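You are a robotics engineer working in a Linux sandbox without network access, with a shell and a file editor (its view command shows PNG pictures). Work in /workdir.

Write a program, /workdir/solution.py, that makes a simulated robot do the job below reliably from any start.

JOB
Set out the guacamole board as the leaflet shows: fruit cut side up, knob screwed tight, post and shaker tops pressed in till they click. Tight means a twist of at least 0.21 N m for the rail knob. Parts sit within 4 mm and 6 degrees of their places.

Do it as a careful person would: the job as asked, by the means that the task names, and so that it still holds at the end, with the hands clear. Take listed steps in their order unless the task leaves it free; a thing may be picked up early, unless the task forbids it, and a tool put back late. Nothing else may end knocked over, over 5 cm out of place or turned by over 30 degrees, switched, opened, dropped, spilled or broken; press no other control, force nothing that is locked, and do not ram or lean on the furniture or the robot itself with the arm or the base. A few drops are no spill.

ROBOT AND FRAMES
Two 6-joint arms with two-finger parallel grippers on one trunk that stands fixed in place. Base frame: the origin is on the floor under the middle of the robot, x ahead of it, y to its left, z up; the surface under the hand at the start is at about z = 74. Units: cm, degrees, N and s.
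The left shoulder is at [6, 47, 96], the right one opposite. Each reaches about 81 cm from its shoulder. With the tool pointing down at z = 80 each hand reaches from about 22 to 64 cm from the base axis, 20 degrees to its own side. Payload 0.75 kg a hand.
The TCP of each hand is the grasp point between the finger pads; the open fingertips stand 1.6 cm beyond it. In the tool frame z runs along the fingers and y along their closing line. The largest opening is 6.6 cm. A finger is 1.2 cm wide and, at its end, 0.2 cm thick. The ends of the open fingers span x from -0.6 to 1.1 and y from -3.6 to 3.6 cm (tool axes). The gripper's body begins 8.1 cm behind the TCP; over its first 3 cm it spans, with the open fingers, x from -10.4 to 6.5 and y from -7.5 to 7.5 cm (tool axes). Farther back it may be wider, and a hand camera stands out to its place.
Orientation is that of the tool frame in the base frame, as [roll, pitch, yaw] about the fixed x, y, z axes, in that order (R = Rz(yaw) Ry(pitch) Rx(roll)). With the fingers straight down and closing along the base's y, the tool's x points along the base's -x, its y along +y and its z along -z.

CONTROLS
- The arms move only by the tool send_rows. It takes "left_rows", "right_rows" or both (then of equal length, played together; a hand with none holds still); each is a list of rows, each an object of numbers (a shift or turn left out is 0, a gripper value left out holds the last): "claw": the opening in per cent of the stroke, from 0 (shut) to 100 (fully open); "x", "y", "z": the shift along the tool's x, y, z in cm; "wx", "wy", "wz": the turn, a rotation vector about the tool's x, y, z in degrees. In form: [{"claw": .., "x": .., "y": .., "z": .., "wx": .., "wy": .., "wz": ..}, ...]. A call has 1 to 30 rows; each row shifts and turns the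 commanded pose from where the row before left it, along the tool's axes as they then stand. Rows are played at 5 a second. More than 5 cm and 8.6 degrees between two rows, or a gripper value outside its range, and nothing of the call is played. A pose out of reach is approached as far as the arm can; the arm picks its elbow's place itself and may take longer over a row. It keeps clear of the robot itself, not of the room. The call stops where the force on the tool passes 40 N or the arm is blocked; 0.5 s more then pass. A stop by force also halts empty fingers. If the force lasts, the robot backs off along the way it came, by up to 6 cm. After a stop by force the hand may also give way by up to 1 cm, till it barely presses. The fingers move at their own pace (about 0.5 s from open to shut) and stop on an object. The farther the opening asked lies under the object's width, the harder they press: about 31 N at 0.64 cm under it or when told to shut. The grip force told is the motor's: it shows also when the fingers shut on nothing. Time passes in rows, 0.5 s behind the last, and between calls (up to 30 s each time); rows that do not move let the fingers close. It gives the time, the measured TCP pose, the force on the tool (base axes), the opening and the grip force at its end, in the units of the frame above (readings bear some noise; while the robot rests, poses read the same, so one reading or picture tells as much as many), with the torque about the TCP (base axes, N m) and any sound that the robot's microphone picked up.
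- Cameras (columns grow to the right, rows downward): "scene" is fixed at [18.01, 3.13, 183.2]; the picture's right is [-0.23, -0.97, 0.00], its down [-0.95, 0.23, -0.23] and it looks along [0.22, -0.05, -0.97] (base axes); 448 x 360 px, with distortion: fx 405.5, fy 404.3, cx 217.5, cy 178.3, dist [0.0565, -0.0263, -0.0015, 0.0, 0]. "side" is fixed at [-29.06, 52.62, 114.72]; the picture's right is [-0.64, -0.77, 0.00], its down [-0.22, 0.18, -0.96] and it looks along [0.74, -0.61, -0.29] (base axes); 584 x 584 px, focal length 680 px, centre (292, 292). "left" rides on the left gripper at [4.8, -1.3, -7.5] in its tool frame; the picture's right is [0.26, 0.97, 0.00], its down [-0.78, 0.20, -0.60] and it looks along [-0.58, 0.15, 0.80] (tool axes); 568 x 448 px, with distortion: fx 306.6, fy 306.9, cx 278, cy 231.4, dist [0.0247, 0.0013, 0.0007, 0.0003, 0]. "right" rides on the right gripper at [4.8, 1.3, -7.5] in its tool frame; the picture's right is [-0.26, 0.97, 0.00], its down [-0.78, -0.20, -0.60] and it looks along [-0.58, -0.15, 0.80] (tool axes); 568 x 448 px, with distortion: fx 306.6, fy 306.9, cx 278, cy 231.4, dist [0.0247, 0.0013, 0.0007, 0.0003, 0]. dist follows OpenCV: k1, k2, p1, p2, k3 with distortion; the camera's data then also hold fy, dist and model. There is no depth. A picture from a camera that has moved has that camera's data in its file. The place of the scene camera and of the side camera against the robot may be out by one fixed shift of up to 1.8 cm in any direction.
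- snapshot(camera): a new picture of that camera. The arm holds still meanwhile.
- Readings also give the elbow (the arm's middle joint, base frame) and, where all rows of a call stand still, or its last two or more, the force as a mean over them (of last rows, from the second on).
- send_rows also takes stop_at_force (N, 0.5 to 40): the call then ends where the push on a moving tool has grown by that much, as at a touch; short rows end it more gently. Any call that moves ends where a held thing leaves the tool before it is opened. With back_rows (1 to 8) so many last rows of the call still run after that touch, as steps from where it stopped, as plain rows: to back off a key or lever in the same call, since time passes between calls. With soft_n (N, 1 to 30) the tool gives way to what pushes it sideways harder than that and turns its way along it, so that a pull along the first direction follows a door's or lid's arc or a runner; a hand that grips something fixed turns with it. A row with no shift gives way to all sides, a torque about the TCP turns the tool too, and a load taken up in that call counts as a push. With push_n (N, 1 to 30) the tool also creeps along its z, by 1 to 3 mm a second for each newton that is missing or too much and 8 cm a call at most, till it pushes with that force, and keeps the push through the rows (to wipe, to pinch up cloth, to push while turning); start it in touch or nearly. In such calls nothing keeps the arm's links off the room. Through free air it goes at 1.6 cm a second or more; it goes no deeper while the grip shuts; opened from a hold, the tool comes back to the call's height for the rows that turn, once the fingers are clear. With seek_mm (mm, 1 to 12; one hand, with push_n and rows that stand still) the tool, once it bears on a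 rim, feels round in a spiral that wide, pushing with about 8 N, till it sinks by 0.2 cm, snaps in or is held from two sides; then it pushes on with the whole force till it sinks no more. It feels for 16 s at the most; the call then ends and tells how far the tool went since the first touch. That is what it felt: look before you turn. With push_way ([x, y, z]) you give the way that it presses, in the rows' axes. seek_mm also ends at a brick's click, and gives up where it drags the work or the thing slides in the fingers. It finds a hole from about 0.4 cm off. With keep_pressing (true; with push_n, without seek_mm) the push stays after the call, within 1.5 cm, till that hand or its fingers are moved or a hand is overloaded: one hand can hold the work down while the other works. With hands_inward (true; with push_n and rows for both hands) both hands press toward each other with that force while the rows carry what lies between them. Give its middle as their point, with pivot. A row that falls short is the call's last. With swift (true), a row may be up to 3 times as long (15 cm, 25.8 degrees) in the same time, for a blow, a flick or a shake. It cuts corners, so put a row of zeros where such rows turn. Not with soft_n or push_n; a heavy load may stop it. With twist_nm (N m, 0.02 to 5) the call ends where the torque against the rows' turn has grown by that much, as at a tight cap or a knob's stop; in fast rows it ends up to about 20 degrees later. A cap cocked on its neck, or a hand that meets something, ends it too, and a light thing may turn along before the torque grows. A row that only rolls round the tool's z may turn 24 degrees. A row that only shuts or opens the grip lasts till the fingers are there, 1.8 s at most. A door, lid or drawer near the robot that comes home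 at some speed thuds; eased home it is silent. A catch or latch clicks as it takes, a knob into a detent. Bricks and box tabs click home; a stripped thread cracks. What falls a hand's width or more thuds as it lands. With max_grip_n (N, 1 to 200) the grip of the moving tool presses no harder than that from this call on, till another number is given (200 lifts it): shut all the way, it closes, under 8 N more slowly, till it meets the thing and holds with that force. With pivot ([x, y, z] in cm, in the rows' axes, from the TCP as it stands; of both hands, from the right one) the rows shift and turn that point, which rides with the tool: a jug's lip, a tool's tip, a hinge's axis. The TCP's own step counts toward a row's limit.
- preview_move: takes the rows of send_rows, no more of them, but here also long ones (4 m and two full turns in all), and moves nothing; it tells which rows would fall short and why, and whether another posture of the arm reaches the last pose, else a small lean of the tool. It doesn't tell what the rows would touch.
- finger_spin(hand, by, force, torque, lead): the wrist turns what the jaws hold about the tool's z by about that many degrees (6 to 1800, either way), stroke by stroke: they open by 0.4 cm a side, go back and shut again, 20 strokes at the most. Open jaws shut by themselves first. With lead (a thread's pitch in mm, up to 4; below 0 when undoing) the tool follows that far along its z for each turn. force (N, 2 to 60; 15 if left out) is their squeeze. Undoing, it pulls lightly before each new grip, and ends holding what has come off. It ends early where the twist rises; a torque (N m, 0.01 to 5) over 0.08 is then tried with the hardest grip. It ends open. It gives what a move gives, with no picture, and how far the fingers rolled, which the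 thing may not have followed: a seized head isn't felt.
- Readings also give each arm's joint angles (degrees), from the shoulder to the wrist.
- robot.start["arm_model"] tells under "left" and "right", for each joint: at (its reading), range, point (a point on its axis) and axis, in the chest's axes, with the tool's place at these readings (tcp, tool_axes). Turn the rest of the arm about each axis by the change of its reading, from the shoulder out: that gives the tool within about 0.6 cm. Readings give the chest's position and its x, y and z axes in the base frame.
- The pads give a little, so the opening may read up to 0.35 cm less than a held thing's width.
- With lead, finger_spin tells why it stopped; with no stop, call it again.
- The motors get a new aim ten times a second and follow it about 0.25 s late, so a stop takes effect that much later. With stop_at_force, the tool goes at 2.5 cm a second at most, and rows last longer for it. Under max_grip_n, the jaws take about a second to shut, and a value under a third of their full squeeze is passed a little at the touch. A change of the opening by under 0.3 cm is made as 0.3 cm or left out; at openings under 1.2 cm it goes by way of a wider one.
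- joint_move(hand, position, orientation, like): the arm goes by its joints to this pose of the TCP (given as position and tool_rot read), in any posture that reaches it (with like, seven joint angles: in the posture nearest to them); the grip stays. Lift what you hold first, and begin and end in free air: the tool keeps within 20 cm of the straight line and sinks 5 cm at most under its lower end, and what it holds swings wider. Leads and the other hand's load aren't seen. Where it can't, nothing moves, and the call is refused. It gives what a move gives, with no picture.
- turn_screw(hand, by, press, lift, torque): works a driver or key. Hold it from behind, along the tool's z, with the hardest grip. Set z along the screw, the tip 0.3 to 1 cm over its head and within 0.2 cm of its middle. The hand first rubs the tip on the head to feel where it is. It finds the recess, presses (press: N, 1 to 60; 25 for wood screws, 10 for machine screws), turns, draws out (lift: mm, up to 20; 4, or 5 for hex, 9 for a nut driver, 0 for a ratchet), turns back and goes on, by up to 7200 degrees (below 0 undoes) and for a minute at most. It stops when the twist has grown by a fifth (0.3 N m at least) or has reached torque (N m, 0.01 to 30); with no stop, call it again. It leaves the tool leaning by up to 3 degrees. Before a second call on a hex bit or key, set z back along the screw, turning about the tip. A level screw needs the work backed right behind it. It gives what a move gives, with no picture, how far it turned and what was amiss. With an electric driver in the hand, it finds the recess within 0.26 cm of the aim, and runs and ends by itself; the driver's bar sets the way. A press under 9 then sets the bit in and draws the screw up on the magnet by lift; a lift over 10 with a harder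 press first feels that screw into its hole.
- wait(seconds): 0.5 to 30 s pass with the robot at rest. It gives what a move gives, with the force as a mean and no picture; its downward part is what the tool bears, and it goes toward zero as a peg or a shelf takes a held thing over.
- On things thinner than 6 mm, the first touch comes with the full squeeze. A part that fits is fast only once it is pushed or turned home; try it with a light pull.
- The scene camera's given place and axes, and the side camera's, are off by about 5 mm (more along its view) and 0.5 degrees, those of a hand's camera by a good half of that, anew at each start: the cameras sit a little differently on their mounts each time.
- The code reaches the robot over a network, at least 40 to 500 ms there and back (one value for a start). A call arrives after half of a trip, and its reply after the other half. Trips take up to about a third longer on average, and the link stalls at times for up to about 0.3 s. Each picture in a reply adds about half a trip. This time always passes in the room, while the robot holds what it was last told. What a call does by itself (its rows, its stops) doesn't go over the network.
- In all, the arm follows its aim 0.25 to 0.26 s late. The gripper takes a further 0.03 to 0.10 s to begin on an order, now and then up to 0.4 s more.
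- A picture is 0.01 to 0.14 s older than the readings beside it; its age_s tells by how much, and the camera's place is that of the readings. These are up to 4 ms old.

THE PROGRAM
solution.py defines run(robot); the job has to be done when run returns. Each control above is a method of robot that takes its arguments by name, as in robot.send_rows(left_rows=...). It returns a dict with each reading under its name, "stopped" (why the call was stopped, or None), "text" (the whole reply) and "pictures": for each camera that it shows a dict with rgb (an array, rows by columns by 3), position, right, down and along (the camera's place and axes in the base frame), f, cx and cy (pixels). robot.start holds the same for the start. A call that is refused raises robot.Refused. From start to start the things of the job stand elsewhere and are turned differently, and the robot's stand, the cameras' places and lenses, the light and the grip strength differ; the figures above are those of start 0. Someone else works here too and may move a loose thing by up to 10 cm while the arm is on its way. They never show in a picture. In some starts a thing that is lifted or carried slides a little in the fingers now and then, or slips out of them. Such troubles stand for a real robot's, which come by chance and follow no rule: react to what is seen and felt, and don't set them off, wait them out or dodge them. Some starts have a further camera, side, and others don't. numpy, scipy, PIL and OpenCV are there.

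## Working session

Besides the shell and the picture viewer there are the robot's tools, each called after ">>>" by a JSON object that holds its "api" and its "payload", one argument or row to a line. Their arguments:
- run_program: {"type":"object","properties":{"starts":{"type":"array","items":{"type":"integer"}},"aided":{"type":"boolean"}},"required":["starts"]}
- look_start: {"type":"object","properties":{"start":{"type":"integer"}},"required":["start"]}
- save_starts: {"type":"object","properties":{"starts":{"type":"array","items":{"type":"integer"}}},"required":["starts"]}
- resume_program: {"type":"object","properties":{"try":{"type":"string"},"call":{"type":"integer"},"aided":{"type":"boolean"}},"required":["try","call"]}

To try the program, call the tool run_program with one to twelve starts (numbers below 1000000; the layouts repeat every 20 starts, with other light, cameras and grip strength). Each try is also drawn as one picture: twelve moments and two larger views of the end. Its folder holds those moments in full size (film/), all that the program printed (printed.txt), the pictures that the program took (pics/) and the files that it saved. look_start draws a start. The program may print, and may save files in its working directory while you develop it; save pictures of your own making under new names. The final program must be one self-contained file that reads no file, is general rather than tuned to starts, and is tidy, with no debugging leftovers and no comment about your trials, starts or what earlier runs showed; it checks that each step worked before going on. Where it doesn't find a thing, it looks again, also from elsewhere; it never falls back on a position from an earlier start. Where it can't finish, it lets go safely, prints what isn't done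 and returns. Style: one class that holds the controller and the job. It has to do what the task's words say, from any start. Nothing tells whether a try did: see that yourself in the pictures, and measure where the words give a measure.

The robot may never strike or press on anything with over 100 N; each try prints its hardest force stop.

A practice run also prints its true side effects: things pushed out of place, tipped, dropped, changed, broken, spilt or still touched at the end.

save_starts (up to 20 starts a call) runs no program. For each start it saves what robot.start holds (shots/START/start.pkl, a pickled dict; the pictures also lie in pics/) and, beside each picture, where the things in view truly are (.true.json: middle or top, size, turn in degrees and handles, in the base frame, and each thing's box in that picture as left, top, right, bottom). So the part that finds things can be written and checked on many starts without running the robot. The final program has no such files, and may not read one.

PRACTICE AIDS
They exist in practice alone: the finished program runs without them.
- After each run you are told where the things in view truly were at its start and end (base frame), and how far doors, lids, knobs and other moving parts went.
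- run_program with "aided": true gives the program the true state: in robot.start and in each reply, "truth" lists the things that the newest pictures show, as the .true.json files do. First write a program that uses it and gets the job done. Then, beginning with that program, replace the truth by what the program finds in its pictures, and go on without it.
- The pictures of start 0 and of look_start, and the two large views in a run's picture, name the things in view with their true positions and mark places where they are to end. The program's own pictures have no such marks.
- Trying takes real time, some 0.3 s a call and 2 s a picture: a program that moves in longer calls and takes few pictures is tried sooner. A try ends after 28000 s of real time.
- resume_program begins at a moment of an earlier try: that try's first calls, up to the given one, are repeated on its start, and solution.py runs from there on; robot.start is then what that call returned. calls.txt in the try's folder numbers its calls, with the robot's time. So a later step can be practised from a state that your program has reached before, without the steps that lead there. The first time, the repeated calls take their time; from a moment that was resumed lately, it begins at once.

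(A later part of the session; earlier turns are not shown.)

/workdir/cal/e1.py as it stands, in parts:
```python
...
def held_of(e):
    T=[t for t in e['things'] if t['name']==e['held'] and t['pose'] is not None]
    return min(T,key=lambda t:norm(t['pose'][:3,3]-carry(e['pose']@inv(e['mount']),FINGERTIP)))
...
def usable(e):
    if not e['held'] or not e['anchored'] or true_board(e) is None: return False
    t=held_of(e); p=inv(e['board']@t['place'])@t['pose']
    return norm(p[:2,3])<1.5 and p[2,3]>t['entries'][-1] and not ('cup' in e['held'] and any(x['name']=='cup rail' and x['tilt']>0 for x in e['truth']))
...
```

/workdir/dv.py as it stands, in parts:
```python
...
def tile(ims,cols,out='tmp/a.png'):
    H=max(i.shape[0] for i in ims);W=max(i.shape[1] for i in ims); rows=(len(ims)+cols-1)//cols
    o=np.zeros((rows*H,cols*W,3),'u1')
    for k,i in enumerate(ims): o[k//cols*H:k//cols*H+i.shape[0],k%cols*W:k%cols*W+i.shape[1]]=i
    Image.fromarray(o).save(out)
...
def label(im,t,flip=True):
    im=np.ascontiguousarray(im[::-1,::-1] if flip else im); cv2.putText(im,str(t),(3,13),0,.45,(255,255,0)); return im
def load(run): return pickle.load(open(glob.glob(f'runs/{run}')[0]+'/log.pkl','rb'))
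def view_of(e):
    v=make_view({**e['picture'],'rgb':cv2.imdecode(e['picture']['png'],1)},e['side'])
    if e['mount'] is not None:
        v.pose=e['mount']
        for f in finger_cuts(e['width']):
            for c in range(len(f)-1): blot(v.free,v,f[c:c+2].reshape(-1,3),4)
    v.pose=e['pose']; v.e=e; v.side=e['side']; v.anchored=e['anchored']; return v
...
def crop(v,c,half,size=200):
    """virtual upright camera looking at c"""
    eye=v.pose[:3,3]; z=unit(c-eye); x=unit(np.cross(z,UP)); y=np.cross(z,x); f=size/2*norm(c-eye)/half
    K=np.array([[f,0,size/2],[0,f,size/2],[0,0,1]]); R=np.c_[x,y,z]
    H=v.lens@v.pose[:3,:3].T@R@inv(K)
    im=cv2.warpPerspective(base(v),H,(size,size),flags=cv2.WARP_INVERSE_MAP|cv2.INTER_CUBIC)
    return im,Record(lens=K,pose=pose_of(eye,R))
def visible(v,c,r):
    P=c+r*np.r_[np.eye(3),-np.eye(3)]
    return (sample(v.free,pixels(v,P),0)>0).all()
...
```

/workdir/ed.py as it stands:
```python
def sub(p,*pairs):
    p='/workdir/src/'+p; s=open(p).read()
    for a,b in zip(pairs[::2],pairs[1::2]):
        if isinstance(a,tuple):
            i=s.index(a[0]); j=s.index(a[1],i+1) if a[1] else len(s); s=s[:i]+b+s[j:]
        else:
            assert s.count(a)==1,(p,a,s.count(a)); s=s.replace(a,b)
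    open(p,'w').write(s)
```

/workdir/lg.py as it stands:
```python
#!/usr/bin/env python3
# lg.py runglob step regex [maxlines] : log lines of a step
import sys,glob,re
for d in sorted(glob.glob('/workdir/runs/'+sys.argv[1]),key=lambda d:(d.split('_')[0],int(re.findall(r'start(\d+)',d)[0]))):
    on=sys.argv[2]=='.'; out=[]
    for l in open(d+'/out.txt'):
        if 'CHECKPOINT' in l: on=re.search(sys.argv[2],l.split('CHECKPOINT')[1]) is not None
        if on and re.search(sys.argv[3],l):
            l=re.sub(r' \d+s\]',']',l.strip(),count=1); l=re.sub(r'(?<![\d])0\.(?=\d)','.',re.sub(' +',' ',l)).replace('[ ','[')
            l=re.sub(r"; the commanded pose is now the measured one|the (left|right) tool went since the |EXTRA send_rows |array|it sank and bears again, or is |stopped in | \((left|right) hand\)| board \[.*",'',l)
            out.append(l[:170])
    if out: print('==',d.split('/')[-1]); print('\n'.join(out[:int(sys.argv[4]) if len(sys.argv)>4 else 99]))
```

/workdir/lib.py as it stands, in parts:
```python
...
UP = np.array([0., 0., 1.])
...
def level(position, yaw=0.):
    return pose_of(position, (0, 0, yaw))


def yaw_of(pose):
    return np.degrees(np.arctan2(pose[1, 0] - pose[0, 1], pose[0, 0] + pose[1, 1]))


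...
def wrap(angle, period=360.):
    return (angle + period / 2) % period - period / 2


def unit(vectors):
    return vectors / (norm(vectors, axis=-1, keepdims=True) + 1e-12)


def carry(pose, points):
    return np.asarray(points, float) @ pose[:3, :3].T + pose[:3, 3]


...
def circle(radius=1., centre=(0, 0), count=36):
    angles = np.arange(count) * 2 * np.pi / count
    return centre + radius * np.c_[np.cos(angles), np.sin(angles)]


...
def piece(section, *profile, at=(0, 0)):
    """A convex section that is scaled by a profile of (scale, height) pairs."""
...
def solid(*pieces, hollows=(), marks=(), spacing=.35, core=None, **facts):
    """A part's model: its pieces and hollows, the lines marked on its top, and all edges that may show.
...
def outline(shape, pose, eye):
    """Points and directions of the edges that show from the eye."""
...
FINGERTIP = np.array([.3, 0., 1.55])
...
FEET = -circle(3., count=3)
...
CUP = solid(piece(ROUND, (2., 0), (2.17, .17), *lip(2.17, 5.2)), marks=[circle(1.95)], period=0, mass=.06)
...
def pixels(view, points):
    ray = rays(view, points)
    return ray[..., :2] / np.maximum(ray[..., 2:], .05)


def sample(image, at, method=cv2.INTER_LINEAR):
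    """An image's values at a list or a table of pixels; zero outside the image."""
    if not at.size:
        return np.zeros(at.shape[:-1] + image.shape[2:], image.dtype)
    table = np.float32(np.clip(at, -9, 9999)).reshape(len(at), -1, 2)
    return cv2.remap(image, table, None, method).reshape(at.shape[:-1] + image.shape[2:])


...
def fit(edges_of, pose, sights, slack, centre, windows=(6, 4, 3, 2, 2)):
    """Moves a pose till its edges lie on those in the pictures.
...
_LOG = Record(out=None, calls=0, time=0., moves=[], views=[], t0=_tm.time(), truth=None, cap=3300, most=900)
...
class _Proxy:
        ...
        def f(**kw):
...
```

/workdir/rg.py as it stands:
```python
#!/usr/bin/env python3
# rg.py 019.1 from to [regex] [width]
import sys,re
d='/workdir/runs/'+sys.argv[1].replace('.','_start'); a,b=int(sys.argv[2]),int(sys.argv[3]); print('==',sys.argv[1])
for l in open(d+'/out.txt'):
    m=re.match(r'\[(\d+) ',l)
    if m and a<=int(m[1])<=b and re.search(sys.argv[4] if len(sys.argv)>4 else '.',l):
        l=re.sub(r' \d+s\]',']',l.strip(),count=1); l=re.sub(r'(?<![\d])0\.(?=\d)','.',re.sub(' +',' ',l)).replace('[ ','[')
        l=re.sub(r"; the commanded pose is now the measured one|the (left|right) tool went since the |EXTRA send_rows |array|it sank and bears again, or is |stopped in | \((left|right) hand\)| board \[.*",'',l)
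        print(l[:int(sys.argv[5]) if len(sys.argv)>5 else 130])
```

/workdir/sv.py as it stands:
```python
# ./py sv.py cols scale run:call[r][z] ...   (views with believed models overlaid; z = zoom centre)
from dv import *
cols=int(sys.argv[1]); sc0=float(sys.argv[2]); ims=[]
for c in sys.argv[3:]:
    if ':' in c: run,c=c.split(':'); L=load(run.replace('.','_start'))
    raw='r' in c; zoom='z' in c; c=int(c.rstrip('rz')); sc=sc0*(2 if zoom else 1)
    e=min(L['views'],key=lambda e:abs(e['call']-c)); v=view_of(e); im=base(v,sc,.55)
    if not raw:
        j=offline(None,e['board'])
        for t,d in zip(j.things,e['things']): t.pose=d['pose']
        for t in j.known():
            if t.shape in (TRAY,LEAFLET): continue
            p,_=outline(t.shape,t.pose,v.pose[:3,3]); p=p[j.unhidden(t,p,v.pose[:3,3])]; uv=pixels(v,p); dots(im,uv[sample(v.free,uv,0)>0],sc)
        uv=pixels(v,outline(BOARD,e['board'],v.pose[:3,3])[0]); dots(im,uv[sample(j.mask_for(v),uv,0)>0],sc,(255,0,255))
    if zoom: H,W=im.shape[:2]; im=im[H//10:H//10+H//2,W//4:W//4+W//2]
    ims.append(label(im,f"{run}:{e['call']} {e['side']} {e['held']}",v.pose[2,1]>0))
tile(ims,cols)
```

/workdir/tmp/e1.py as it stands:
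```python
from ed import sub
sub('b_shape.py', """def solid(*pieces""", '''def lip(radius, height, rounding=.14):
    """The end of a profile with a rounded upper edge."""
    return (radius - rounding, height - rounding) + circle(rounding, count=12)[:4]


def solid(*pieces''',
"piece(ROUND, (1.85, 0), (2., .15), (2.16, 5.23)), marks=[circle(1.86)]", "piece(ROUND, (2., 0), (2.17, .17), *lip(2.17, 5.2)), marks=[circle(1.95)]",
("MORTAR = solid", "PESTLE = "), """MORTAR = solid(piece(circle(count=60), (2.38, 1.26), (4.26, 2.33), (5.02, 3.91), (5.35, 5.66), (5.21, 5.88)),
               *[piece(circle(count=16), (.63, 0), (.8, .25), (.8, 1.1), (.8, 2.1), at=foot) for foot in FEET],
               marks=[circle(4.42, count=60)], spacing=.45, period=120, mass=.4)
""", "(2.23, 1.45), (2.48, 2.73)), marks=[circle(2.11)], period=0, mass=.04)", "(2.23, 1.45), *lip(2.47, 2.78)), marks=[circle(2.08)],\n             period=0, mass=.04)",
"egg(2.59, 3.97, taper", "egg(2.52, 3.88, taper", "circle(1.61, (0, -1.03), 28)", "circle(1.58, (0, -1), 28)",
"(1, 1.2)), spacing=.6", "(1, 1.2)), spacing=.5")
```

```bash
cd /workdir && ./rg.py 020.113 386 440 'closed|travel|TROUBLE|heard|EXTRA|search|TRUTH|plan ' 140 | head -30; ./rg.py 019.4 720 760 'closed|LEG|TROUBLE|heard|EXTRA|search|TRUTH|plan ' 140 | head -20; for s in 019.11:473 019.12:476 020.105:443 020.106:144 020.106:369 020.107:493 020.107:529; do r=${s%:*}; c=${s#*:}; ./rg.py $r $((c-2)) $((c)) 'travel|EXTRA' 120 | tail -n +2; done
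```

```text
== 020.113
[387] closed 4.23 31.30 [.03 -.15 .07 -.02 .25 -.51]
[387] travel right [56.81 -18.36 86.52] clear 86.91 rows 4 10 1 leeway 23.58
[388] {'row 5': 'the held thing left the tool'} ([-.02, -.05, -.04], [-1.3, -.1, -.6])
[389] TROUBLE the chili cup slipped out of the fingers
[390] travel right [43.66 -38.69 94.51] clear 81.71 rows 0 4 0 leeway 47.03
[392] travel right [55.38 -54.57 94.51] clear 83.21 rows 0 17 0 leeway 28.64
[394] travel right [58.66 -32.81 94.51] clear 78.37 rows 0 28 0 leeway 11.28
[396] travel right [12. -22. 98.] clear 82.91 rows 0 20 0 leeway 15.15
[398] search chili cup [(.31, .16), (.3, .37), (.27, .35)] [53.33 -44.16 74.57]
[398] travel right [35.94 -16.87 90.35] clear 79.20 rows 0 8 0 leeway 34.41
[400] travel right [43.66 -25.11 88.35] clear 79.41 rows 0 7 0 leeway 40.37
[402] travel right [29.37 -33.65 92.35] clear 80.37 rows 0 10 0 leeway 31.98
[404] travel right [32.98 -45.78 92.35] clear 80.56 rows 0 5 0 leeway 31.97
[406] travel right [47. -45.23 92.35] clear 84.47 rows 0 5 0 leeway 34.98
[408] travel right [49.36 -34.3 91.35] clear 84.46 rows 0 7 0 leeway 48.91
[410] travel right [49.72 -23.31 90.35] clear 82.60 rows 0 4 0 leeway 40.95
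[412] travel right [12. -22. 98.] clear 82.61 rows 0 13 0 leeway 33.64
[413] travel left [36.57 3.13 90.35] clear 79.20 rows 0 9 0 leeway 27.44
[415] travel left [44.83 10.86 88.35] clear 79.40 rows 0 7 0 leeway 29.22
[417] travel left [31.15 20.32 92.35] clear 80.43 rows 0 10 0 leeway 37.22
[419] travel left [35.56 32.18 92.35] clear 80.43 rows 0 4 0 leeway 45.32
[421] travel left [49.52 30.72 92.35] clear 83.34 rows 0 5 0 leeway 47.32
[423] travel left [51.15 19.66 91.35] clear 83.46 rows 0 6 0 leeway 34.51
[425] travel left [50.78 8.66 90.35] clear 82.94 rows 0 5 0 leeway 5.67
[427] travel left [12. 22. 98.] clear 82.89 rows 0 14 0 leeway 10.74
[429] search chili cup [(.61, .32), (.25, .32), (.08, .16)] [53.4 -44.16 74.55]
[429] TRUTH chili cup [5.12 -36.55 .75] foot -1.85 yaw -2.00 tilt 0
[429] plan chili cup 5.38 2
[429] travel right [53.49 -43.92 84.58] clear 82.70 rows 0 12 0 leeway 33.40
== 019.4
[725] TRUTH halved avocado [-8.11 11.52 .35] foot -1.05 yaw 181.00 tilt 0
[725] TRUTH halved avocado [-.61 11.26 .35] foot -1.05 yaw 180.00 tilt 0
[725] TRUTH halved lime [-8.02 -14.84 .35] foot -1.05 yaw 121.00 tilt 0
[725] TRUTH halved lime [-7.95 -8.73 .35] foot -1.05 yaw -46.00 tilt 0
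[725] TRUTH stone pestle [1.61 -6.41 2.45] foot -1.05 yaw -10.00 tilt 0
[725] TRUTH stone mortar [-4.2 .06 1.85] foot -1.05 yaw 122.00 tilt 0
[725] TRUTH chili cup [7.35 -10.87 2.55] foot -.05 yaw 15.00 tilt 0
[729] TRUTH chili cup [7.35 -10.87 2.55] foot -.05 yaw 15.00 tilt 0
[729] TRUTH cilantro cup [7.63 -4.67 2.55] foot -.05 yaw 12.00 tilt 0
[729] TRUTH tomato cup [8. 4.72 2.55] foot -.05 yaw 266.00 tilt 0
[729] TRUTH onion cup [8.28 10.91 2.55] foot -.05 yaw -68.00 tilt 0
[736] TRUTH chili cup [7.35 -10.87 2.55] foot -.05 yaw 15.00 tilt 0
[736] plan chili cup 5.35 2
[736] LEG chili cup right True lean 10.00 [.12 .23]
[742] closed 4.26 33.00 [.04 .1 .09 -.01 -.25 .28]
[744] {'heard': 'pop', 'row 6': 'the held thing left the tool'} ([.01, -.04, -.05], [-.3, -.5, -1.5])
[745] TROUBLE the chili cup slipped out of the fingers
[754] search chili cup [(.11, .17), (.1, .13), (.04, .07)] [57.74 -.22 78.25]
[471] travel right [56.17 -15.32 85.72] clear 90.09 rows 5 44 3 leeway 1.52
[472] {'row 14': 'the held thing left the tool'} ([.04, -.04, -.03], [-2.5, -3.0, -1.3])
[474] travel right [49.86 -8.95 83.38] clear 89.30 rows 5 13 4 leeway 10.79
[475] {'row 5': 'the held thing left the tool'} ([.02, -.01, .06], [-.8, -.9, -1.3])
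[441] travel right [46. -18.56 81.38] clear 81.54 rows 3 7 1 leeway 31.52
[442] {'row 8': 'the held thing left the tool'} ([.01, -.02, .0], [-2.8, -1.7, -.2])
[142] travel left [61.41 -3.64 86.08] clear 86.23 rows 5 16 1 leeway 4.73
[143] {'row 5': 'the held thing left the tool'} ([.03, -.01, .03], [.5, .1, .2])
[367] travel right [35.82 -5.91 81.47] clear 83.46 rows 3 13 2 leeway 23.75
[368] {'row 10': 'the held thing left the tool'} ([-.04, .01, .01], [.0, .5, -.1])
[491] travel right [50.49 -12.07 81.65] clear 81.81 rows 3 8 1 leeway 20.29
[492] {'row 5': 'the held thing left the tool'} ([-.02, .05, .0], [1.3, .6, -.1])
[527] travel right [50.42 -17.14 81.5 ] clear 84.94 rows 4 10 3 leeway 29.64
[528] {'row 5': 'the held thing left the tool'} ([.01, .02, -.04], [.4, .1, .8])
```

```bash
cd /workdir && cat > cal/f3.py <<'EOF'
from dv import *
L=load('020_start113'); ims=[]
c=np.array([53.4,-44.16,77.1])
for e in L['views']:
    if e['call'] in range(383,412):
        v=view_of(e)
        if visible(v,c,1):
            im,w=crop(v,c,6,200); P=level(c-2.6*UP); C=sample(v.colour,pixels(v,carry(P,CUP.core))); print(e['call'],np.median(C,0),C.std(0)); ims.append(label(im,e['call'],False))
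L=load('020_start106'); c=np.array([57.2,-31.33,76.65])
for e in L['views']:
    if e['call'] in range(369,379):
        v=view_of(e)
        im,w=crop(v,c,9,200); ims.append(label(im,e['call'],False))
tile(ims,5)
EOF
./py cal/f3.py
```

```text
383 [-0.39  0.02  0.74] [0.47 0.31 0.37]
385 [-0.27 -0.04  0.78] [0.44 0.31 0.23]
392 [-0.16 -0.12  0.5 ] [0.17 0.2  0.2 ]
394 [-0.05 -0.02  0.54] [0.22 0.21 0.19]
396 [-0.42 -0.05  0.57] [0.15 0.21 0.26]
398 [ 0.09 -0.1   0.57] [0.11 0.14 0.13]
404 [-0.02  0.27  0.94] [0.19 0.21 0.3 ]
406 [-0.22  0.28  0.89] [0.2  0.22 0.29]
408 [-0.01 -0.05  0.59] [0.25 0.23 0.21]
410 [-0.43  0.03  0.86] [0.23 0.24 0.24]
```

View /workdir/tmp/a.png

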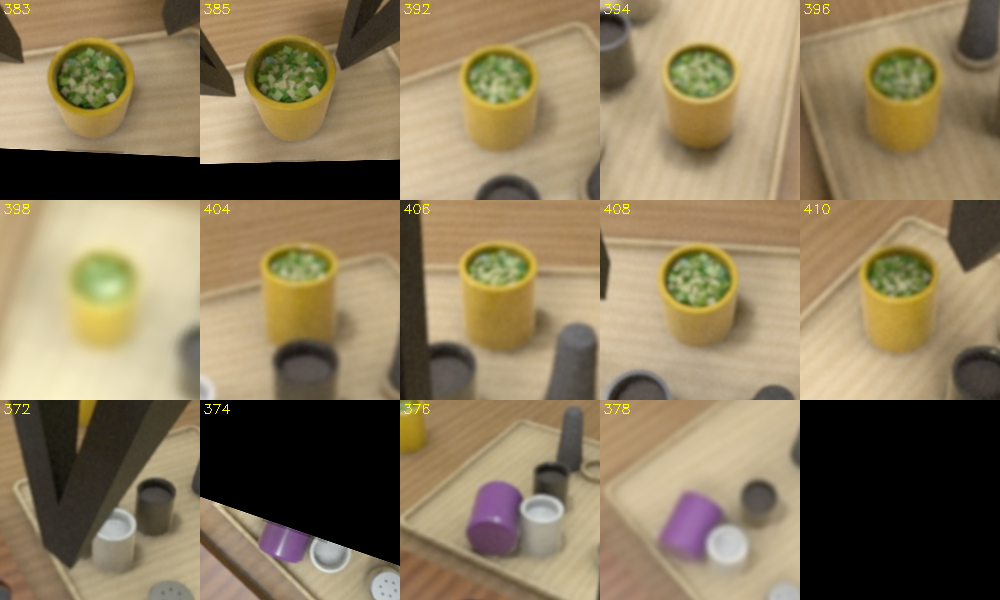

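```bash
cd /workdir && ./lg.py '020_start10[0]' mortar 'LEG|line up|entered|down|seen \[|TRUTH|touch|grip|TROUBLE|SET|feet' 48; ./lg.py '020_start116' mortar 'LEG|line up|entered|down|seen \[|TRUTH|touch|grip|TROUBLE|SET|  feet' 44; ./py cal/e1.py '020*'
```

```text
== 020_start100
[406] feet -7 6.43
[406] feet -60 [7. 5. 3. 1. 0. 1. 2. -1. -2. -3. -2. -1. -1. -3. -4. -4. -5. -2. 1. 1.]
[406] feet 6 8.19
[406] feet -54 [8. 13. 4. 1. -1. -4. -5. -8. -6. -4. -3. -2. -3. -5. -9. -8. -10. -13. -6. -3.]
[406] TRUTH stone mortar [5.45 39.53 .95] foot -2.75 yaw -53.00 tilt 6
[406] LEG mortar left True lean 24.21 [.59 1.16]
[408] feet 0 -.13
[410] feet 2 -.79
[414] grip .64 .30 [.12 -.07 -.14 .21 .77 .61]
[414] feet 0 -.73
[414] line up [.89 -.13 .61 -1.4 -1.4 .41]
[416] grip .68 .30 [-.04 .02 .05 .58 .29 1.39]
[416] feet 0 -.73
[416] line up [.11 -.18 .56 -.68 -.37 -.03]
[419] entered [.06 -.07 1.19 .75 .89 .49]
[420] {'first touch': [.05, -.05, -.21]} ([-.23, -.12, -.06], [1.7, -3.7, 5.1])
[421] down [.3 -.08 1.01 .35 .58 2.64]
[422] grip .73 .31 [-.38 -.26 .11 3.51 -.01 -.24]
[422] feet 1 -.76
[422] seen [.6 -.36 1.38 -4.23 -.36 2.55]
[422] TRUTH stone mortar [-3.1 -.11 3.05] foot -.45 yaw 4.00 tilt 5
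[424] grip .70 .30 [.01 .03 0. -.18 -.17 .45]
[424] feet 1 -.76
[424] line up [-.24 .13 .47 3.25 -.53 -2.64]
[426] grip .69 .30 [.01 .01 -.01 -.49 -.2 -.56]
[426] feet 0 -.73
[426] line up [-.05 -.42 .58 -.39 -.42 -.33]
[433] entered [0. -.07 1.29 -.84 1.98 .8 ]
[434] {'first touch': [-.02, -.02, -.06]} ([-.19, -.02, .08], [3.2, -5.2, 4.0])
[435] down [-.05 -.09 1.27 -1.24 1.77 1.01]
[436] grip .71 .30 [-.12 -.04 .04 .51 -.69 -.13]
[436] feet 0 -.70
[436] seen [.15 -.12 1.28 -1.62 1.01 1.02]
[436] TRUTH stone mortar [-3.5 .07 2.95] foot -.15 yaw 3.00 tilt 2
[438] grip .71 .29 [-.01 .04 .05 .22 -.04 1.4 ]
[438] feet 0 -.70
[438] line up [.43 -.14 .49 .45 -1.91 -1.12]
[441] entered [.24 .06 1.23 .2 .85 .11]
[442] {'first touch': [-.14, .14, -.07]} ([-.03, .19, .08], [1.9, -1.1, 7.1])
[443] down [.19 .23 1.2 -.02 .37 .89]
[444] grip .69 .29 [-.02 -.16 -.1 1.63 .85 -.51]
[444] feet 1 -.76
[444] seen [.25 .06 1.29 -1.88 .81 .89]
[444] TRUTH stone mortar [-3.41 .18 2.95] foot -.25 yaw 4.00 tilt 2
[446] grip .69 .30 [.04 .1 .07 -.77 -.2 .85]
[446] feet 0 -.73
[446] line up [-.13 -.37 .5 .1 -1.64 -.95]
[453] entered [-.52 -.06 .91 -.58 3.01 .77]
== 020_start116
[415] feet -1 9.17
[415] feet 1 9.90
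[415] TRUTH stone mortar [3.29 38.48 1.05] foot -1.85 yaw 33.00 tilt 0
[415] LEG mortar left True lean 24.21 [.82 1.12]
[417] feet 0 .00
[419] feet 0 -.63
[423] grip .66 .27 [.35 .23 -.11 -1.15 2.08 3.35]
[423] feet 0 -.70
[423] line up [1.08 -.47 .49 -3.68 -2.24 .47]
[425] grip .67 .27 [.02 -.02 -.03 .15 .25 .04]
[425] feet 0 -.70
[425] line up [.15 -.2 .17 -.18 -.43 .1 ]
[427] entered [0. .06 1.05 .5 .84 .13]
[428] {'first touch': [-.42, .15, -1.08], 'row 2': 'held from two sides'} ([.05, -.14, .08], [.3, -.2, .7])
[429] down [-.14 .08 .15 -1.22 -2.85 -.31]
[430] grip .67 .29 [.33 -.01 -.11 .82 3.81 1.01]
[430] feet 0 .00
[430] seen [-.61 -.03 .18 -2.04 .62 -.48]
[430] TRUTH stone mortar [-4.21 .11 1.95] foot -1.15 yaw 122.00 tilt 3
[432] grip .70 .28 [0. -.02 .01 1.18 .57 1.52]
[432] feet 0 -.80
[432] line up [.75 -.3 .71 1.39 -1.51 .39]
[434] grip .66 .26 [-0. .01 0. .12 .03 .19]
[434] feet 0 -.80
[434] line up [.42 -.03 .85 -.62 -.52 .05]
[442] entered [.02 -.24 1.01 .27 .22 -.48]
[443] {'first touch': [-.44, .13, -.26]} ([-.13, .14, -.01], [-.4, 3.1, 3.0])
[444] down [-.01 -.18 .84 .02 .12 3.8 ]
[445] grip .66 .26 [.21 -.25 -.21 1.89 3.8 -1.93]
[445] feet 0 -.90
[445] seen [-.09 -.39 1. -3.12 2.91 3.76]
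[445] TRUTH stone mortar [-3.7 -.16 2.85] foot -.55 yaw 128.00 tilt 4
[447] grip .66 .28 [.12 .17 .02 -.96 -.48 1.72]
[447] feet 0 -.83
[447] line up [.51 .06 .66 .35 -2.9 -3.94]
[449] grip .64 .29 [.06 -.01 -.05 .32 .48 .39]
[449] feet 0 -.83
[449] line up [.39 -.07 .12 -.69 -.18 .35]
[453] entered [.28 -.18 1.06 .15 -.14 -.27]
[454] {'first touch': [-1.0, .38, -.23]} ([-.3, -.23, .06], [8.5, -8.3, 2.6])
[455] down [-.3 .08 .96 -.82 -.57 3.75]
[456] grip .64 .27 [-.06 -.23 -.07 1.93 .8 -1.45]
[456] feet 0 -.90
[456] seen [-.14 -.04 1.14 -3.39 -.45 3.85]
post          11 mean [0.01 0.01 0.   0.49] sd [0.06 0.05 0.06 0.46] max [0.11 0.1  0.1  1.54]
rail          22 mean [-0.02  0.02 -0.01  0.01] sd [0.05 0.05 0.03 0.32] max [0.15 0.13 0.06 0.7 ]
tomato cup    14 mean [ 0.04  0.01 -0.    0.19] sd [0.06 0.07 0.04 0.78] max [0.14 0.11 0.08 1.51]
cilantro cup  13 mean [-0.04 -0.01  0.05  0.55] sd [0.05 0.05 0.04 0.53] max [0.12 0.09 0.11 1.57]
chili cup     12 mean [ 0.04 -0.02  0.05  0.44] sd [0.04 0.06 0.07 0.53] max [0.11 0.12 0.2  1.37]
mortar        17 mean [-0.18 -0.07  0.14 -0.61] sd [0.18 0.15 0.15 1.56] max [0.51 0.35 0.63 6.61]
pestle        12 mean [-0.02  0.04  0.04 -0.32] sd [0.05 0.04 0.03 0.59] max [0.1  0.11 0.09 1.03]
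salt pot      13 mean [ 0.05 -0.01  0.03  0.02] sd [0.08 0.04 0.08 1.5 ] max [0.17 0.09 0.16 3.98]
pepper pot    11 mean [ 0.05 -0.03  0.02  0.55] sd [0.06 0.04 0.08 0.29] max [0.16 0.08 0.22 1.23]
lime          23 mean [-0.05  0.01  0.1   1.16] sd [0.08 0.06 0.06 1.03] max [0.23 0.09 0.2  3.59]
avocado       23 mean [-0.06 -0.02  0.06  0.7 ] sd [0.13 0.09 0.08 1.23] max [0.35 0.24 0.2  3.41]
knob          3 mean [0.   0.04 0.03 0.66] sd [0.03 0.04 0.02 0.34] max [0.05 0.09 0.05 0.97]
onion cup     5 mean [ -0.05  -0.     0.04 -69.47] sd [ 0.09  0.09  0.04 84.44] max [  0.19   0.12   0.08 176.28]
```

```bash
cd /workdir && ./py sv.py 2 1.2 020.100:416 416r 020.116:425 430
```

```text
(no output)
```

View /workdir/tmp/a.png

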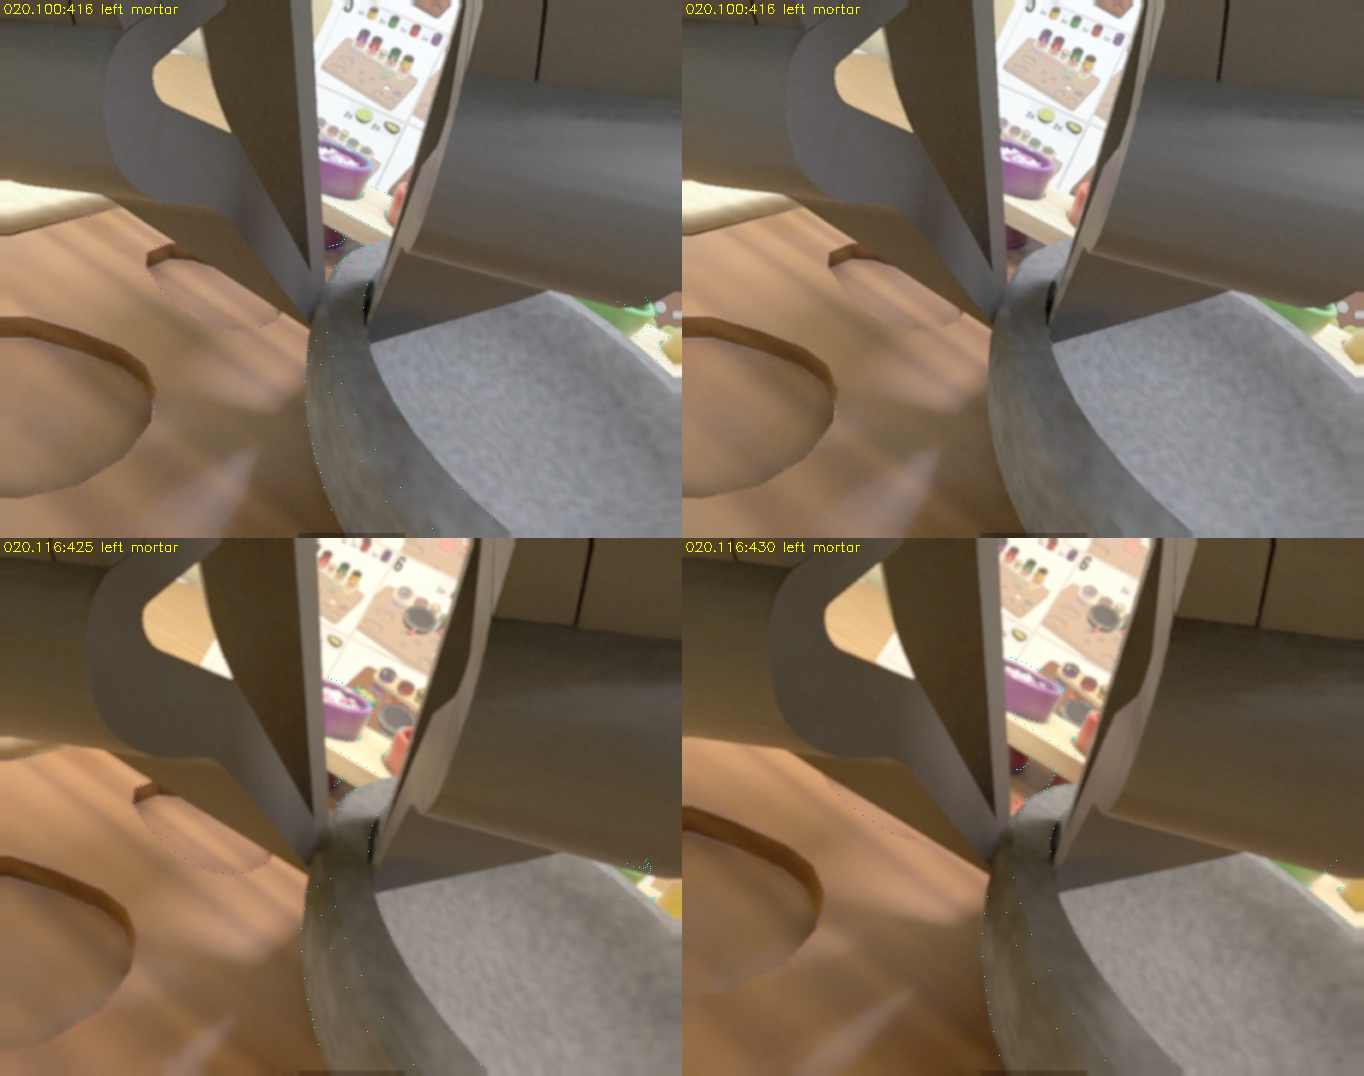

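```bash
cd /workdir && cat > cal/m1.py <<'EOF'
from dv import *
sys.path.insert(0,'cal'); from e1 import *
import os
lib._LOG.out=open(os.devnull,'w')
D=[]
for d in sorted(glob.glob('runs/01[789]*')+glob.glob('runs/02*')):
    if not os.path.exists(d+'/log.pkl'): continue
    E=load(d[5:])['views']; n=0
    for i,e in enumerate(E):
        if e['held']=='mortar':
            if E[i-1]['held']!='mortar':
                p=E[i-1]; m=[t for t in p['things'] if t['name']=='mortar'][0]['pose']; prior=inv(p['pose']@inv(p['mount']))@m; n=0
                # centre the rim between the fingers
                G=inv(prior); tip=carry(G,FINGERTIP-1.4*UP); rim=np.r_[unit(tip[:2])*4.65,5]; prior[1,3]-=carry(prior,rim)[1]
            if usable(e) and n<2 and err(e,held_of(e)['pose']) is not None:
                n+=1; T=e['pose']@inv(e['mount']); e=dict(e); e['prior']=prior; e['run']=d[5:]; D.append(e)
                G=inv(prior); tip=carry(G,FINGERTIP-1.4*UP)
                tr=[t for t in e['truth'] if 'mortar' in t['name']][0]
                print(d[5:],e['call'],e['side'],'lean %.0f'%np.degrees(np.arcsin(-G[2,0])),'side',int(np.sign(prior[1,3])),'az %.0f'%np.degrees(np.arctan2(*(tip[1::-1]))),'z %.2f'%tip[2],'vis',err(e,held_of(e)['pose']),'prior',err(e,T@prior),'yaw %.0f'%wrap(yaw_of(held_of(e)['pose'])-tr['yaw']-90,120),tr['tilt'])
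pickle.dump(D,open('cal/mortar_held.pkl','wb'))
EOF
./py cal/m1.py
```

```text
Traceback (most recent call last):
  File "/workdir/cal/m1.py", line 15, in <module>
    if usable(e) and n<2 and err(e,held_of(e)['pose']) is not None:
       ~~~~~~^^^
  File "/workdir/cal/e1.py", line 19, in usable
    return norm(p[:2,3])<1.5 and p[2,3]>t['entries'][-1] and not ('cup' in e['held'] and any(x['name']=='cup rail' and x['tilt']>0 for x in e['truth']))
                                        ~^^^^^^^^^^^
KeyError: 'entries'
```

```bash
cd /workdir && sed -i "s/t\['entries'\]\[-1\]/t.get('entries',[.9])[-1]/" cal/e1.py && ./py cal/m1.py | sed 's/  */ /g; s/0\././g'
```

```text
017_start20 50 left lean 19 side 1 az -67 z 4.94 vis [-.41 .07 .4 .31] prior [ .3 -.24 1.35 2.93] yaw 7 2
017_start20 58 left lean 19 side 1 az -67 z 4.94 vis [-.31 .03 .26 .34] prior [ .37 -.3 1.19 6.27] yaw 6 0
017_start21 49 left lean 5 side 1 az -73 z 4.98 vis [-.38 .13 .63 -1.82] prior [ .04 -.03 1.14 -6.89] yaw -8 7
017_start21 51 left lean 5 side 1 az -73 z 4.98 vis [-.42 -. .35 .05] prior [ .02 -.16 1.06 2.89] yaw -9 2
017_start21 144 left lean 6 side -1 az -172 z 5.27 vis [-.29 -.22 .64 -2.51] prior [-.17 -.32 .72 -6.87] yaw 1 7
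017_start21 146 left lean 6 side -1 az -172 z 5.27 vis [-.34 -.21 .62 -1.67] prior [-.18 -.26 .73 .81] yaw 1 3
017_start22 48 left lean 20 side 1 az -61 z 5.36 vis [-.38 .15 .55 -1.53] prior [ .26 .07 .85 -6.65] yaw 2 7
017_start22 50 left lean 20 side 1 az -61 z 5.36 vis [-.29 .01 .41 .33] prior [.28 .01 .96 3.32] yaw 4 2
017_start22 109 right lean 10 side 1 az -89 z 5.04 vis [-.23 .13 .68 -1.76] prior [.13 .08 1.16 3.03] yaw 2 4
017_start22 121 right lean 10 side 1 az -89 z 5.04 vis [-.33 .11 .63 .61] prior [-.03 .01 1.07 7.12] yaw 2 1
017_start25 47 left lean 20 side -1 az 81 z 5.03 vis [-.35 -.09 .5 -2.13] prior [ .2 -.06 1.09 -8.5 ] yaw 6 9
017_start25 49 left lean 20 side -1 az 81 z 5.03 vis [-.34 . .39 -.07] prior [.19 .03 1.25 3.98] yaw 5 3
017_start25 177 left lean 29 side 1 az -31 z 5.00 vis [ .01 .46 .96 -9.35] prior [ .23 .14 .89 -5.74] yaw -2 10
017_start25 187 left lean 29 side 1 az -31 z 5.00 vis [-.1 -.07 .15 -.2 ] prior [ .08 -.03 .66 1.09] yaw 0 4
018_start2 162 left lean 30 side 1 az -31 z 4.87 vis [-.27 .14 .18 -.98] prior [ .19 . .4 -3.43] yaw 4 4
018_start2 164 left lean 30 side 1 az -31 z 4.87 vis [-.39 .15 .22 -1.83] prior [ .18 -.04 .42 .7 ] yaw 5 3
019_start1 360 left lean 24 side 1 az -29 z 4.95 vis [-.38 .13 .21 .03] prior [ . -.07 .42 -3.53] yaw 6 4
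019_start1 362 left lean 24 side 1 az -29 z 4.95 vis [-.28 .16 .2 -1.63] prior [ .07 -.01 .53 1.36] yaw 4 2
019_start12 418 left lean 25 side -1 az 25 z 4.90 vis [-.22 -.01 .17 -.22] prior [-.54 -.3 .66 -4.48] yaw -1 5
019_start12 420 left lean 25 side -1 az 25 z 4.90 vis [-.29 -.17 .2 .58] prior [-.55 -.36 .69 4.19] yaw -4 1
019_start14 694 left lean 24 side 1 az -98 z 4.94 vis [-.51 -.13 .24 -2.54] prior [-1.38 .71 .15 -8.18] yaw -4 13
019_start14 697 left lean 24 side 1 az -98 z 4.94 vis [-.06 . .02 .49] prior [-1.24 .6 .5 8.63] yaw 3 4
019_start2 650 left lean 29 side 1 az -28 z 4.99 vis [-.22 .08 .13 -.21] prior [-.27 .29 .54 -2.57] yaw -0 3
019_start4 427 left lean 23 side -1 az 104 z 4.77 vis [-.15 -. -.01 .58] prior [ .22 .28 .15 -2.02] yaw 0 3
019_start4 429 left lean 23 side -1 az 104 z 4.77 vis [-.15 . -.05 -.09] prior [.22 .3 .13 1.51] yaw -0 1
019_start9 1118 left lean 26 side 1 az -31 z 4.89 vis [-.21 -.09 .15 -1.24] prior [-.05 .15 .48 -5.69] yaw 0 6
019_start9 1120 left lean 26 side 1 az -31 z 4.89 vis [-.2 -.05 .17 -2.3 ] prior [.02 .12 .56 1.71] yaw 2 3
020_start100 414 left lean 25 side -1 az 98 z 4.84 vis [-.51 -.35 .37 .98] prior [-.57 -.11 .88 .46] yaw 1 1
020_start100 416 left lean 25 side -1 az 98 z 4.84 vis [-.48 -.35 .23 -.23] prior [-.56 -.12 .75 -.46] yaw 1 1
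020_start102 518 left lean 29 side 1 az -32 z 4.86 vis [ .08 .01 -.02 -.09] prior [ .21 .02 .74 -5.5 ] yaw -1 6
020_start102 520 left lean 29 side 1 az -32 z 4.86 vis [ .04 . .04 -.14] prior [ .11 -.04 .8 4.31] yaw -1 1
020_start103 85 left lean 24 side 1 az -31 z 4.96 vis [-.1 -. .08 -.03] prior [.08 .02 .62 2.68] yaw -1 2
020_start105 392 left lean 24 side -1 az 98 z 4.89 vis [-.12 -.03 .09 .01] prior [-.18 -.18 .05 -2.2 ] yaw 1 3
020_start105 394 left lean 24 side -1 az 98 z 4.89 vis [-.19 -.07 .06 -.24] prior [-.23 -.22 .01 .45] yaw 1 1
020_start107 448 left lean 24 side 1 az -149 z 4.99 vis [ .11 .13 .63 -6.61] prior [ .25 .04 .62 -6.41] yaw -2 7
020_start108 408 left lean 24 side -1 az 98 z 4.91 vis [-.24 -.17 .14 -.37] prior [-.37 -.15 .35 -.87] yaw 1 2
020_start109 408 left lean 24 side 1 az -35 z 4.96 vis [-.17 .1 .13 -.62] prior [ .21 -.05 .52 -5.37] yaw 2 6
020_start109 410 left lean 24 side 1 az -35 z 4.96 vis [-.27 .13 .12 -.42] prior [ .08 -.04 .53 3.28] yaw 2 1
020_start113 474 left lean 24 side -1 az -17 z 4.84 vis [-.29 -.06 .06 .09] prior [ .13 .05 .09 -2.9 ] yaw -1 4
020_start113 476 left lean 24 side -1 az -17 z 4.84 vis [-.22 -.05 .11 -.21] prior [.19 .07 .17 1.48] yaw -1 1
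020_start116 449 left lean 24 side -1 az -21 z 4.94 vis [-.39 -.25 .17 -1.28] prior [.12 .21 .58 6.1 ] yaw -3 2
020_start116 456 left lean 24 side -1 az -21 z 4.94 vis [-.29 -.22 .12 -.58] prior [-.01 .2 .44 4.68] yaw -6 4
020_start119 491 left lean 38 side 1 az -153 z 5.14 vis [ .02 .06 .06 -.61] prior [ .47 -.02 -.02 -1.98] yaw 1 3
020_start119 493 left lean 38 side 1 az -153 z 5.14 vis [-.05 .01 .02 .01] prior [ .43 -.08 -.07 1.16] yaw -0 1
```

```bash
cd /workdir && cat > cal/m2.py <<'EOF'
from dv import *
sys.path.insert(0,'cal'); from e1 import *
D=[e for e in pickle.load(open('cal/mortar_held.pkl','rb')) if not e['run'].startswith('017_start2') or e['call']>180]
D=[e for e in D if abs(err(e,held_of(e)['pose'])[3])<5]
print([t for t in D[0]['truth'] if 'mortar' in t['name']])
V=[view_of(e) for e in D]
def model(rin=4.42,rtop=5.21,rmax=5.35,zmax=5.66,soft=False):
    m=solid(piece(circle(count=60), (2.38, 1.26), (4.26, 2.33), (5.02, 3.91), (rmax, zmax), (rtop, 5.88)),
               *[piece(circle(count=16), (.63, 0), (.8, .25), (.8, 1.1), (.8, 2.1), at=foot) for foot in FEET],
               marks=[circle(rin, count=60)], spacing=.45, period=120, mass=.4)
    if soft: m.sharp&=~((m.points[:,2]>5.5)&(norm(m.points[:,:2],axis=1)>4.9))
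    return m
def test(M,slack=[.2,.06,.2,2,6,2]):
    R=[];Q=[]
    for e,v in zip(D,V):
        T=e['pose']@inv(e['mount']); g=inv(T)@held_of(e)['pose']; v.pose=e['mount']
        for _ in range(2): f=fit(lambda p,eye:outline(M,p,eye),g,[(v,v.free)],slack,FINGERTIP-.5*UP,(9,6,4,3,2,2)); g=f.pose
        x=err(e,T@g); x[1]*=np.sign(g[1,3]); R.append(x); Q.append((f.quality,f.support))
    R=np.array(R); return f'mean {R.mean(0)} sd {R.std(0)} q {np.mean(Q,0)}'
if __name__=='__main__':
    print(test(model())); print('soft',test(model(soft=True)))
    for rin in (4.36,4.48,4.54): print(rin,test(model(rin=rin,soft=True)))
    for d in (-.08,.08,.16): print('out',d,test(model(rtop=5.21+d,rmax=5.35+d,soft=True)))
    for d in (.08,.16): print('all',d,test(model(rin=4.42+d,rtop=5.21+d,rmax=5.35+d,soft=True)))
EOF
./py cal/m2.py
```

```text
[{'name': 'stone mortar', 'centre': [44.9, -10.2, 79.4], 'size': [10.4, 10.4, 5.8], 'yaw': 141.0, 'tilt': 4, 'foot_top_z': [76.0, 82.8]}]
mean [-0.15  0.06  0.07 -0.36] sd [0.15 0.11 0.09 0.52] q [ 0.68 59.67]
soft mean [-0.18  0.08  0.08 -0.31] sd [0.18 0.12 0.09 0.62] q [ 0.71 45.29]
4.36 mean [-0.14  0.04  0.06 -0.62] sd [0.14 0.09 0.08 0.57] q [ 0.73 45.53]
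4.48 mean [-0.22  0.1   0.11 -0.07] sd [0.22 0.17 0.1  0.88] q [ 0.68 43.47]
4.54 mean [-0.23  0.1   0.12  0.14] sd [0.22 0.17 0.12 1.11] q [ 0.63 40.77]
out -0.08 mean [-0.19  0.03  0.1  -0.24] sd [0.17 0.11 0.09 0.68] q [ 0.69 44.03]
out 0.08 mean [-0.17  0.12  0.07 -0.33] sd [0.19 0.14 0.1  0.73] q [ 0.71 44.24]
out 0.16 mean [-0.17  0.13  0.06 -0.33] sd [0.19 0.15 0.1  0.96] q [ 0.66 41.68]
all 0.08 mean [-0.22  0.17  0.1   0.06] sd [0.25 0.19 0.12 0.97] q [ 0.68 43.32]
all 0.16 mean [-0.24  0.21  0.13  0.58] sd [0.25 0.2  0.16 1.41] q [ 0.61 38.96]
```

```bash
cd /workdir && cat > cal/m3.py <<'EOF'
import sys; sys.path.insert(0,'cal')
from m2 import *
for rin in (4.24,4.3,4.36):
    for d in (-.16,-.08,0):
        for soft in (True,False):
            print(rin,d,soft,test(model(rin=rin,rtop=5.21+d,rmax=5.35+d,soft=soft)))
EOF
./py cal/m3.py
```

```text
[{'name': 'stone mortar', 'centre': [44.9, -10.2, 79.4], 'size': [10.4, 10.4, 5.8], 'yaw': 141.0, 'tilt': 4, 'foot_top_z': [76.0, 82.8]}]
4.24 -0.16 True mean [-0.11 -0.11  0.06 -0.47] sd [0.12 0.1  0.07 0.81] q [ 0.68 44.02]
4.24 -0.16 False mean [-0.16 -0.1   0.09 -0.2 ] sd [0.14 0.09 0.07 0.91] q [ 0.62 55.3 ]
4.24 -0.08 True mean [-0.15 -0.01  0.07 -0.55] sd [0.14 0.09 0.08 0.75] q [ 0.68 42.16]
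4.24 -0.08 False mean [-0.18  0.    0.1  -0.5 ] sd [0.13 0.1  0.08 0.68] q [ 0.61 52.41]
4.24 0 True mean [-0.15  0.05  0.07 -0.67] sd [0.15 0.09 0.07 0.63] q [ 0.68 41.47]
4.24 0 False mean [-0.22  0.09  0.12 -0.31] sd [0.18 0.12 0.1  0.84] q [ 0.58 49.52]
4.3 -0.16 True mean [-0.16 -0.06  0.09 -0.38] sd [0.13 0.09 0.07 0.63] q [ 0.7  44.57]
4.3 -0.16 False mean [-0.22 -0.05  0.13 -0.34] sd [0.15 0.08 0.06 0.99] q [ 0.64 57.01]
4.3 -0.08 True mean [-0.15 -0.02  0.07 -0.62] sd [0.12 0.08 0.07 0.57] q [ 0.72 44.83]
4.3 -0.08 False mean [-0.14 -0.03  0.07 -0.6 ] sd [0.11 0.08 0.08 0.49] q [ 0.65 56.73]
4.3 0 True mean [-0.14  0.04  0.06 -0.68] sd [0.14 0.09 0.08 0.53] q [ 0.71 43.71]
4.3 0 False mean [-0.18  0.05  0.09 -0.53] sd [0.15 0.1  0.07 0.84] q [ 0.61 52.27]
4.36 -0.16 True mean [-0.17 -0.03  0.1  -0.31] sd [0.13 0.09 0.08 0.62] q [ 0.69 43.81]
4.36 -0.16 False mean [-0.19 -0.07  0.11 -0.52] sd [0.12 0.09 0.07 0.72] q [ 0.59 53.32]
4.36 -0.08 True mean [-0.16  0.    0.08 -0.46] sd [0.13 0.09 0.07 0.58] q [ 0.73 45.63]
4.36 -0.08 False mean [-0.18  0.01  0.1  -0.48] sd [0.11 0.08 0.07 0.48] q [ 0.7  60.19]
4.36 0 True mean [-0.14  0.04  0.06 -0.62] sd [0.14 0.09 0.08 0.57] q [ 0.73 45.53]
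4.36 0 False mean [-0.15  0.03  0.07 -0.44] sd [0.16 0.11 0.08 0.56] q [ 0.64 55.48]
```

```bash
cd /workdir && ./lg.py '020_start119' mortar 'LEG|line up|entered|down|seen \[|TRUTH|touch|TROUBLE|SET|STOP|EXTRA|travel' 34; ./lg.py '020_start105' avocado 'LEG|pick|closed|refind|TRUTH|TROUBLE|SET|STOP|EXTRA|plan' 24
```

```text
== 020_start119
[477] travel right [12. -22. 98.] clear 86.62 rows 0 13 0 leeway 17.28
[479] travel left [52.59 25.94 80.43] clear 80.33 rows 0 16 0 leeway 25.47
[481] travel left [56.18 41.21 80.43] clear 81.04 rows 1 20 1 leeway 29.74
[483] TRUTH stone mortar [8.99 40.53 1.05] foot -1.85 yaw 215.00 tilt 0
[483] LEG mortar left True lean 38.59 [1.62 2.54]
[483] travel left [56.14 31.58 84.22] clear 83.03 rows 2 4 0 leeway 32.67
[489] travel left [46.62 -11.96 82.74] clear 89.68 rows 5 16 4 leeway 2.84
[491] line up [1.08 .35 .53 1.05 -2.15 .11]
[493] line up [.49 -.32 .67 -.76 -.67 .68]
[500] entered [-.26 -.36 1.4 -1.02 4.04 3.17]
[501] {'left hand out of reach, approached as far as the arm can': 'row 2 (row 2: joint 2 at its end (1 is at the shoulder); short by .0 cm and .0 degrees)', 'first touch
[502] down [-.03 -.91 1. -2.14 1.42 .83]
[503] seen [.12 -.75 1.01 .14 -.7 2.86]
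[503] TRUTH stone mortar [-4.16 -.85 2.95] foot -.05 yaw 241.00 tilt 0
[505] line up [.07 .72 .72 2.35 -1.43 -4.03]
[507] line up [.68 -.13 .91 .22 -1.97 1.94]
[515] entered [-.38 -.14 .81 -2.03 2.65 2.5 ]
[516] {'first touch': [.3, -.29, -.16]} ([.18, -.21, -.16], [2.2, -6.0, 3.4])
[517] down [-.21 -.2 .69 -2.21 1.94 5.54]
[518] seen [-.22 .22 .97 1.29 -.18 7.57]
[518] TRUTH stone mortar [-4.4 .07 2.85] foot -.25 yaw 245.00 tilt 1
[520] line up [.63 -.54 .78 .24 -1.61 -7.95]
[522] line up [.5 -.26 .91 .08 -1.98 -.3 ]
[530] entered [-.06 .08 .16 -1.48 2.98 3.7 ]
[531] down [-.06 .05 .11 -1.57 2.95 3.69]
[532] seen [-.16 .01 .13 -1.96 2.47 3.7 ]
[532] TRUTH stone mortar [-4.2 .16 2.05] foot -1.15 yaw 240.00 tilt 3
[535] SET mortar True True [-.19 .11 0. -0. -0. 3.7 ]
[535] TRUTH stone mortar [-4.3 .06 1.85] foot -1.05 yaw 240.00 tilt 0
== 020_start105
[583] TRUTH halved avocado [-12.01 37.91 -.45] foot -1.85 yaw 182.00 tilt 0
[583] plan avocado 10.53 62
[583] LEG avocado left True lean 20.00 [2.02 3.51]
[585] refind avocado [.78 .71 .78 .7 ] [.05 .28 .05 0. 0. 1.98] like .72
[585] pick miss [-.57 .16 -4.38 -.05 .28 1.59]
[587] refind avocado [.2 .22 .29 .21] [-.69 .45 .21 0. 0. .86] like .54
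[587] TROUBLE the avocado is not seen where it was
[592] refind avocado [.38 .55 .36 .71] [.74 -.3 .02 -10.82 -27.98 5.89] like .46
[592] TRUTH halved avocado [-11.92 38.12 -.35] foot -3.55 yaw 186.00 tilt 31
[592] plan avocado 1000.00 62
[599] refind avocado [.72 .71 .73 .72] [-.09 .02 -.01 .26 -.14 .97] like .43
[599] TRUTH halved avocado [-19.42 37.77 -.45] foot -1.85 yaw 182.00 tilt 0
[599] plan avocado 15.07 62
[599] LEG avocado left True lean -5.00 [8.55 1.53]
[601] refind avocado [.66 .62 .66 .61] [-.08 .04 -.11 0. 0. -2.19] like .69
[601] pick miss [-.45 .28 -4.58 .08 -.03 -2.39]
[603] refind avocado [.59 .54 .68 .64] [-.01 .12 .1 0. 0. 2.77] like .68
[603] pick miss [-.11 .3 .24 -.09 -.15 3.06]
[605] closed 5.17 4.50 [.13 -.18 .19 -0. .12 2.29]
[607] TROUBLE the avocado has turned too far in the fingers
[625] refind avocado [.74 .7 .75 .71] [.22 .03 -.02 -1.9 -2.95 .63] like .75
[625] TRUTH halved avocado [-19.44 38.07 -.45] foot -1.85 yaw 184.00 tilt 0
[625] plan avocado 11.30 62
[625] LEG avocado left True lean -25.00 [5.11 1.19]
```

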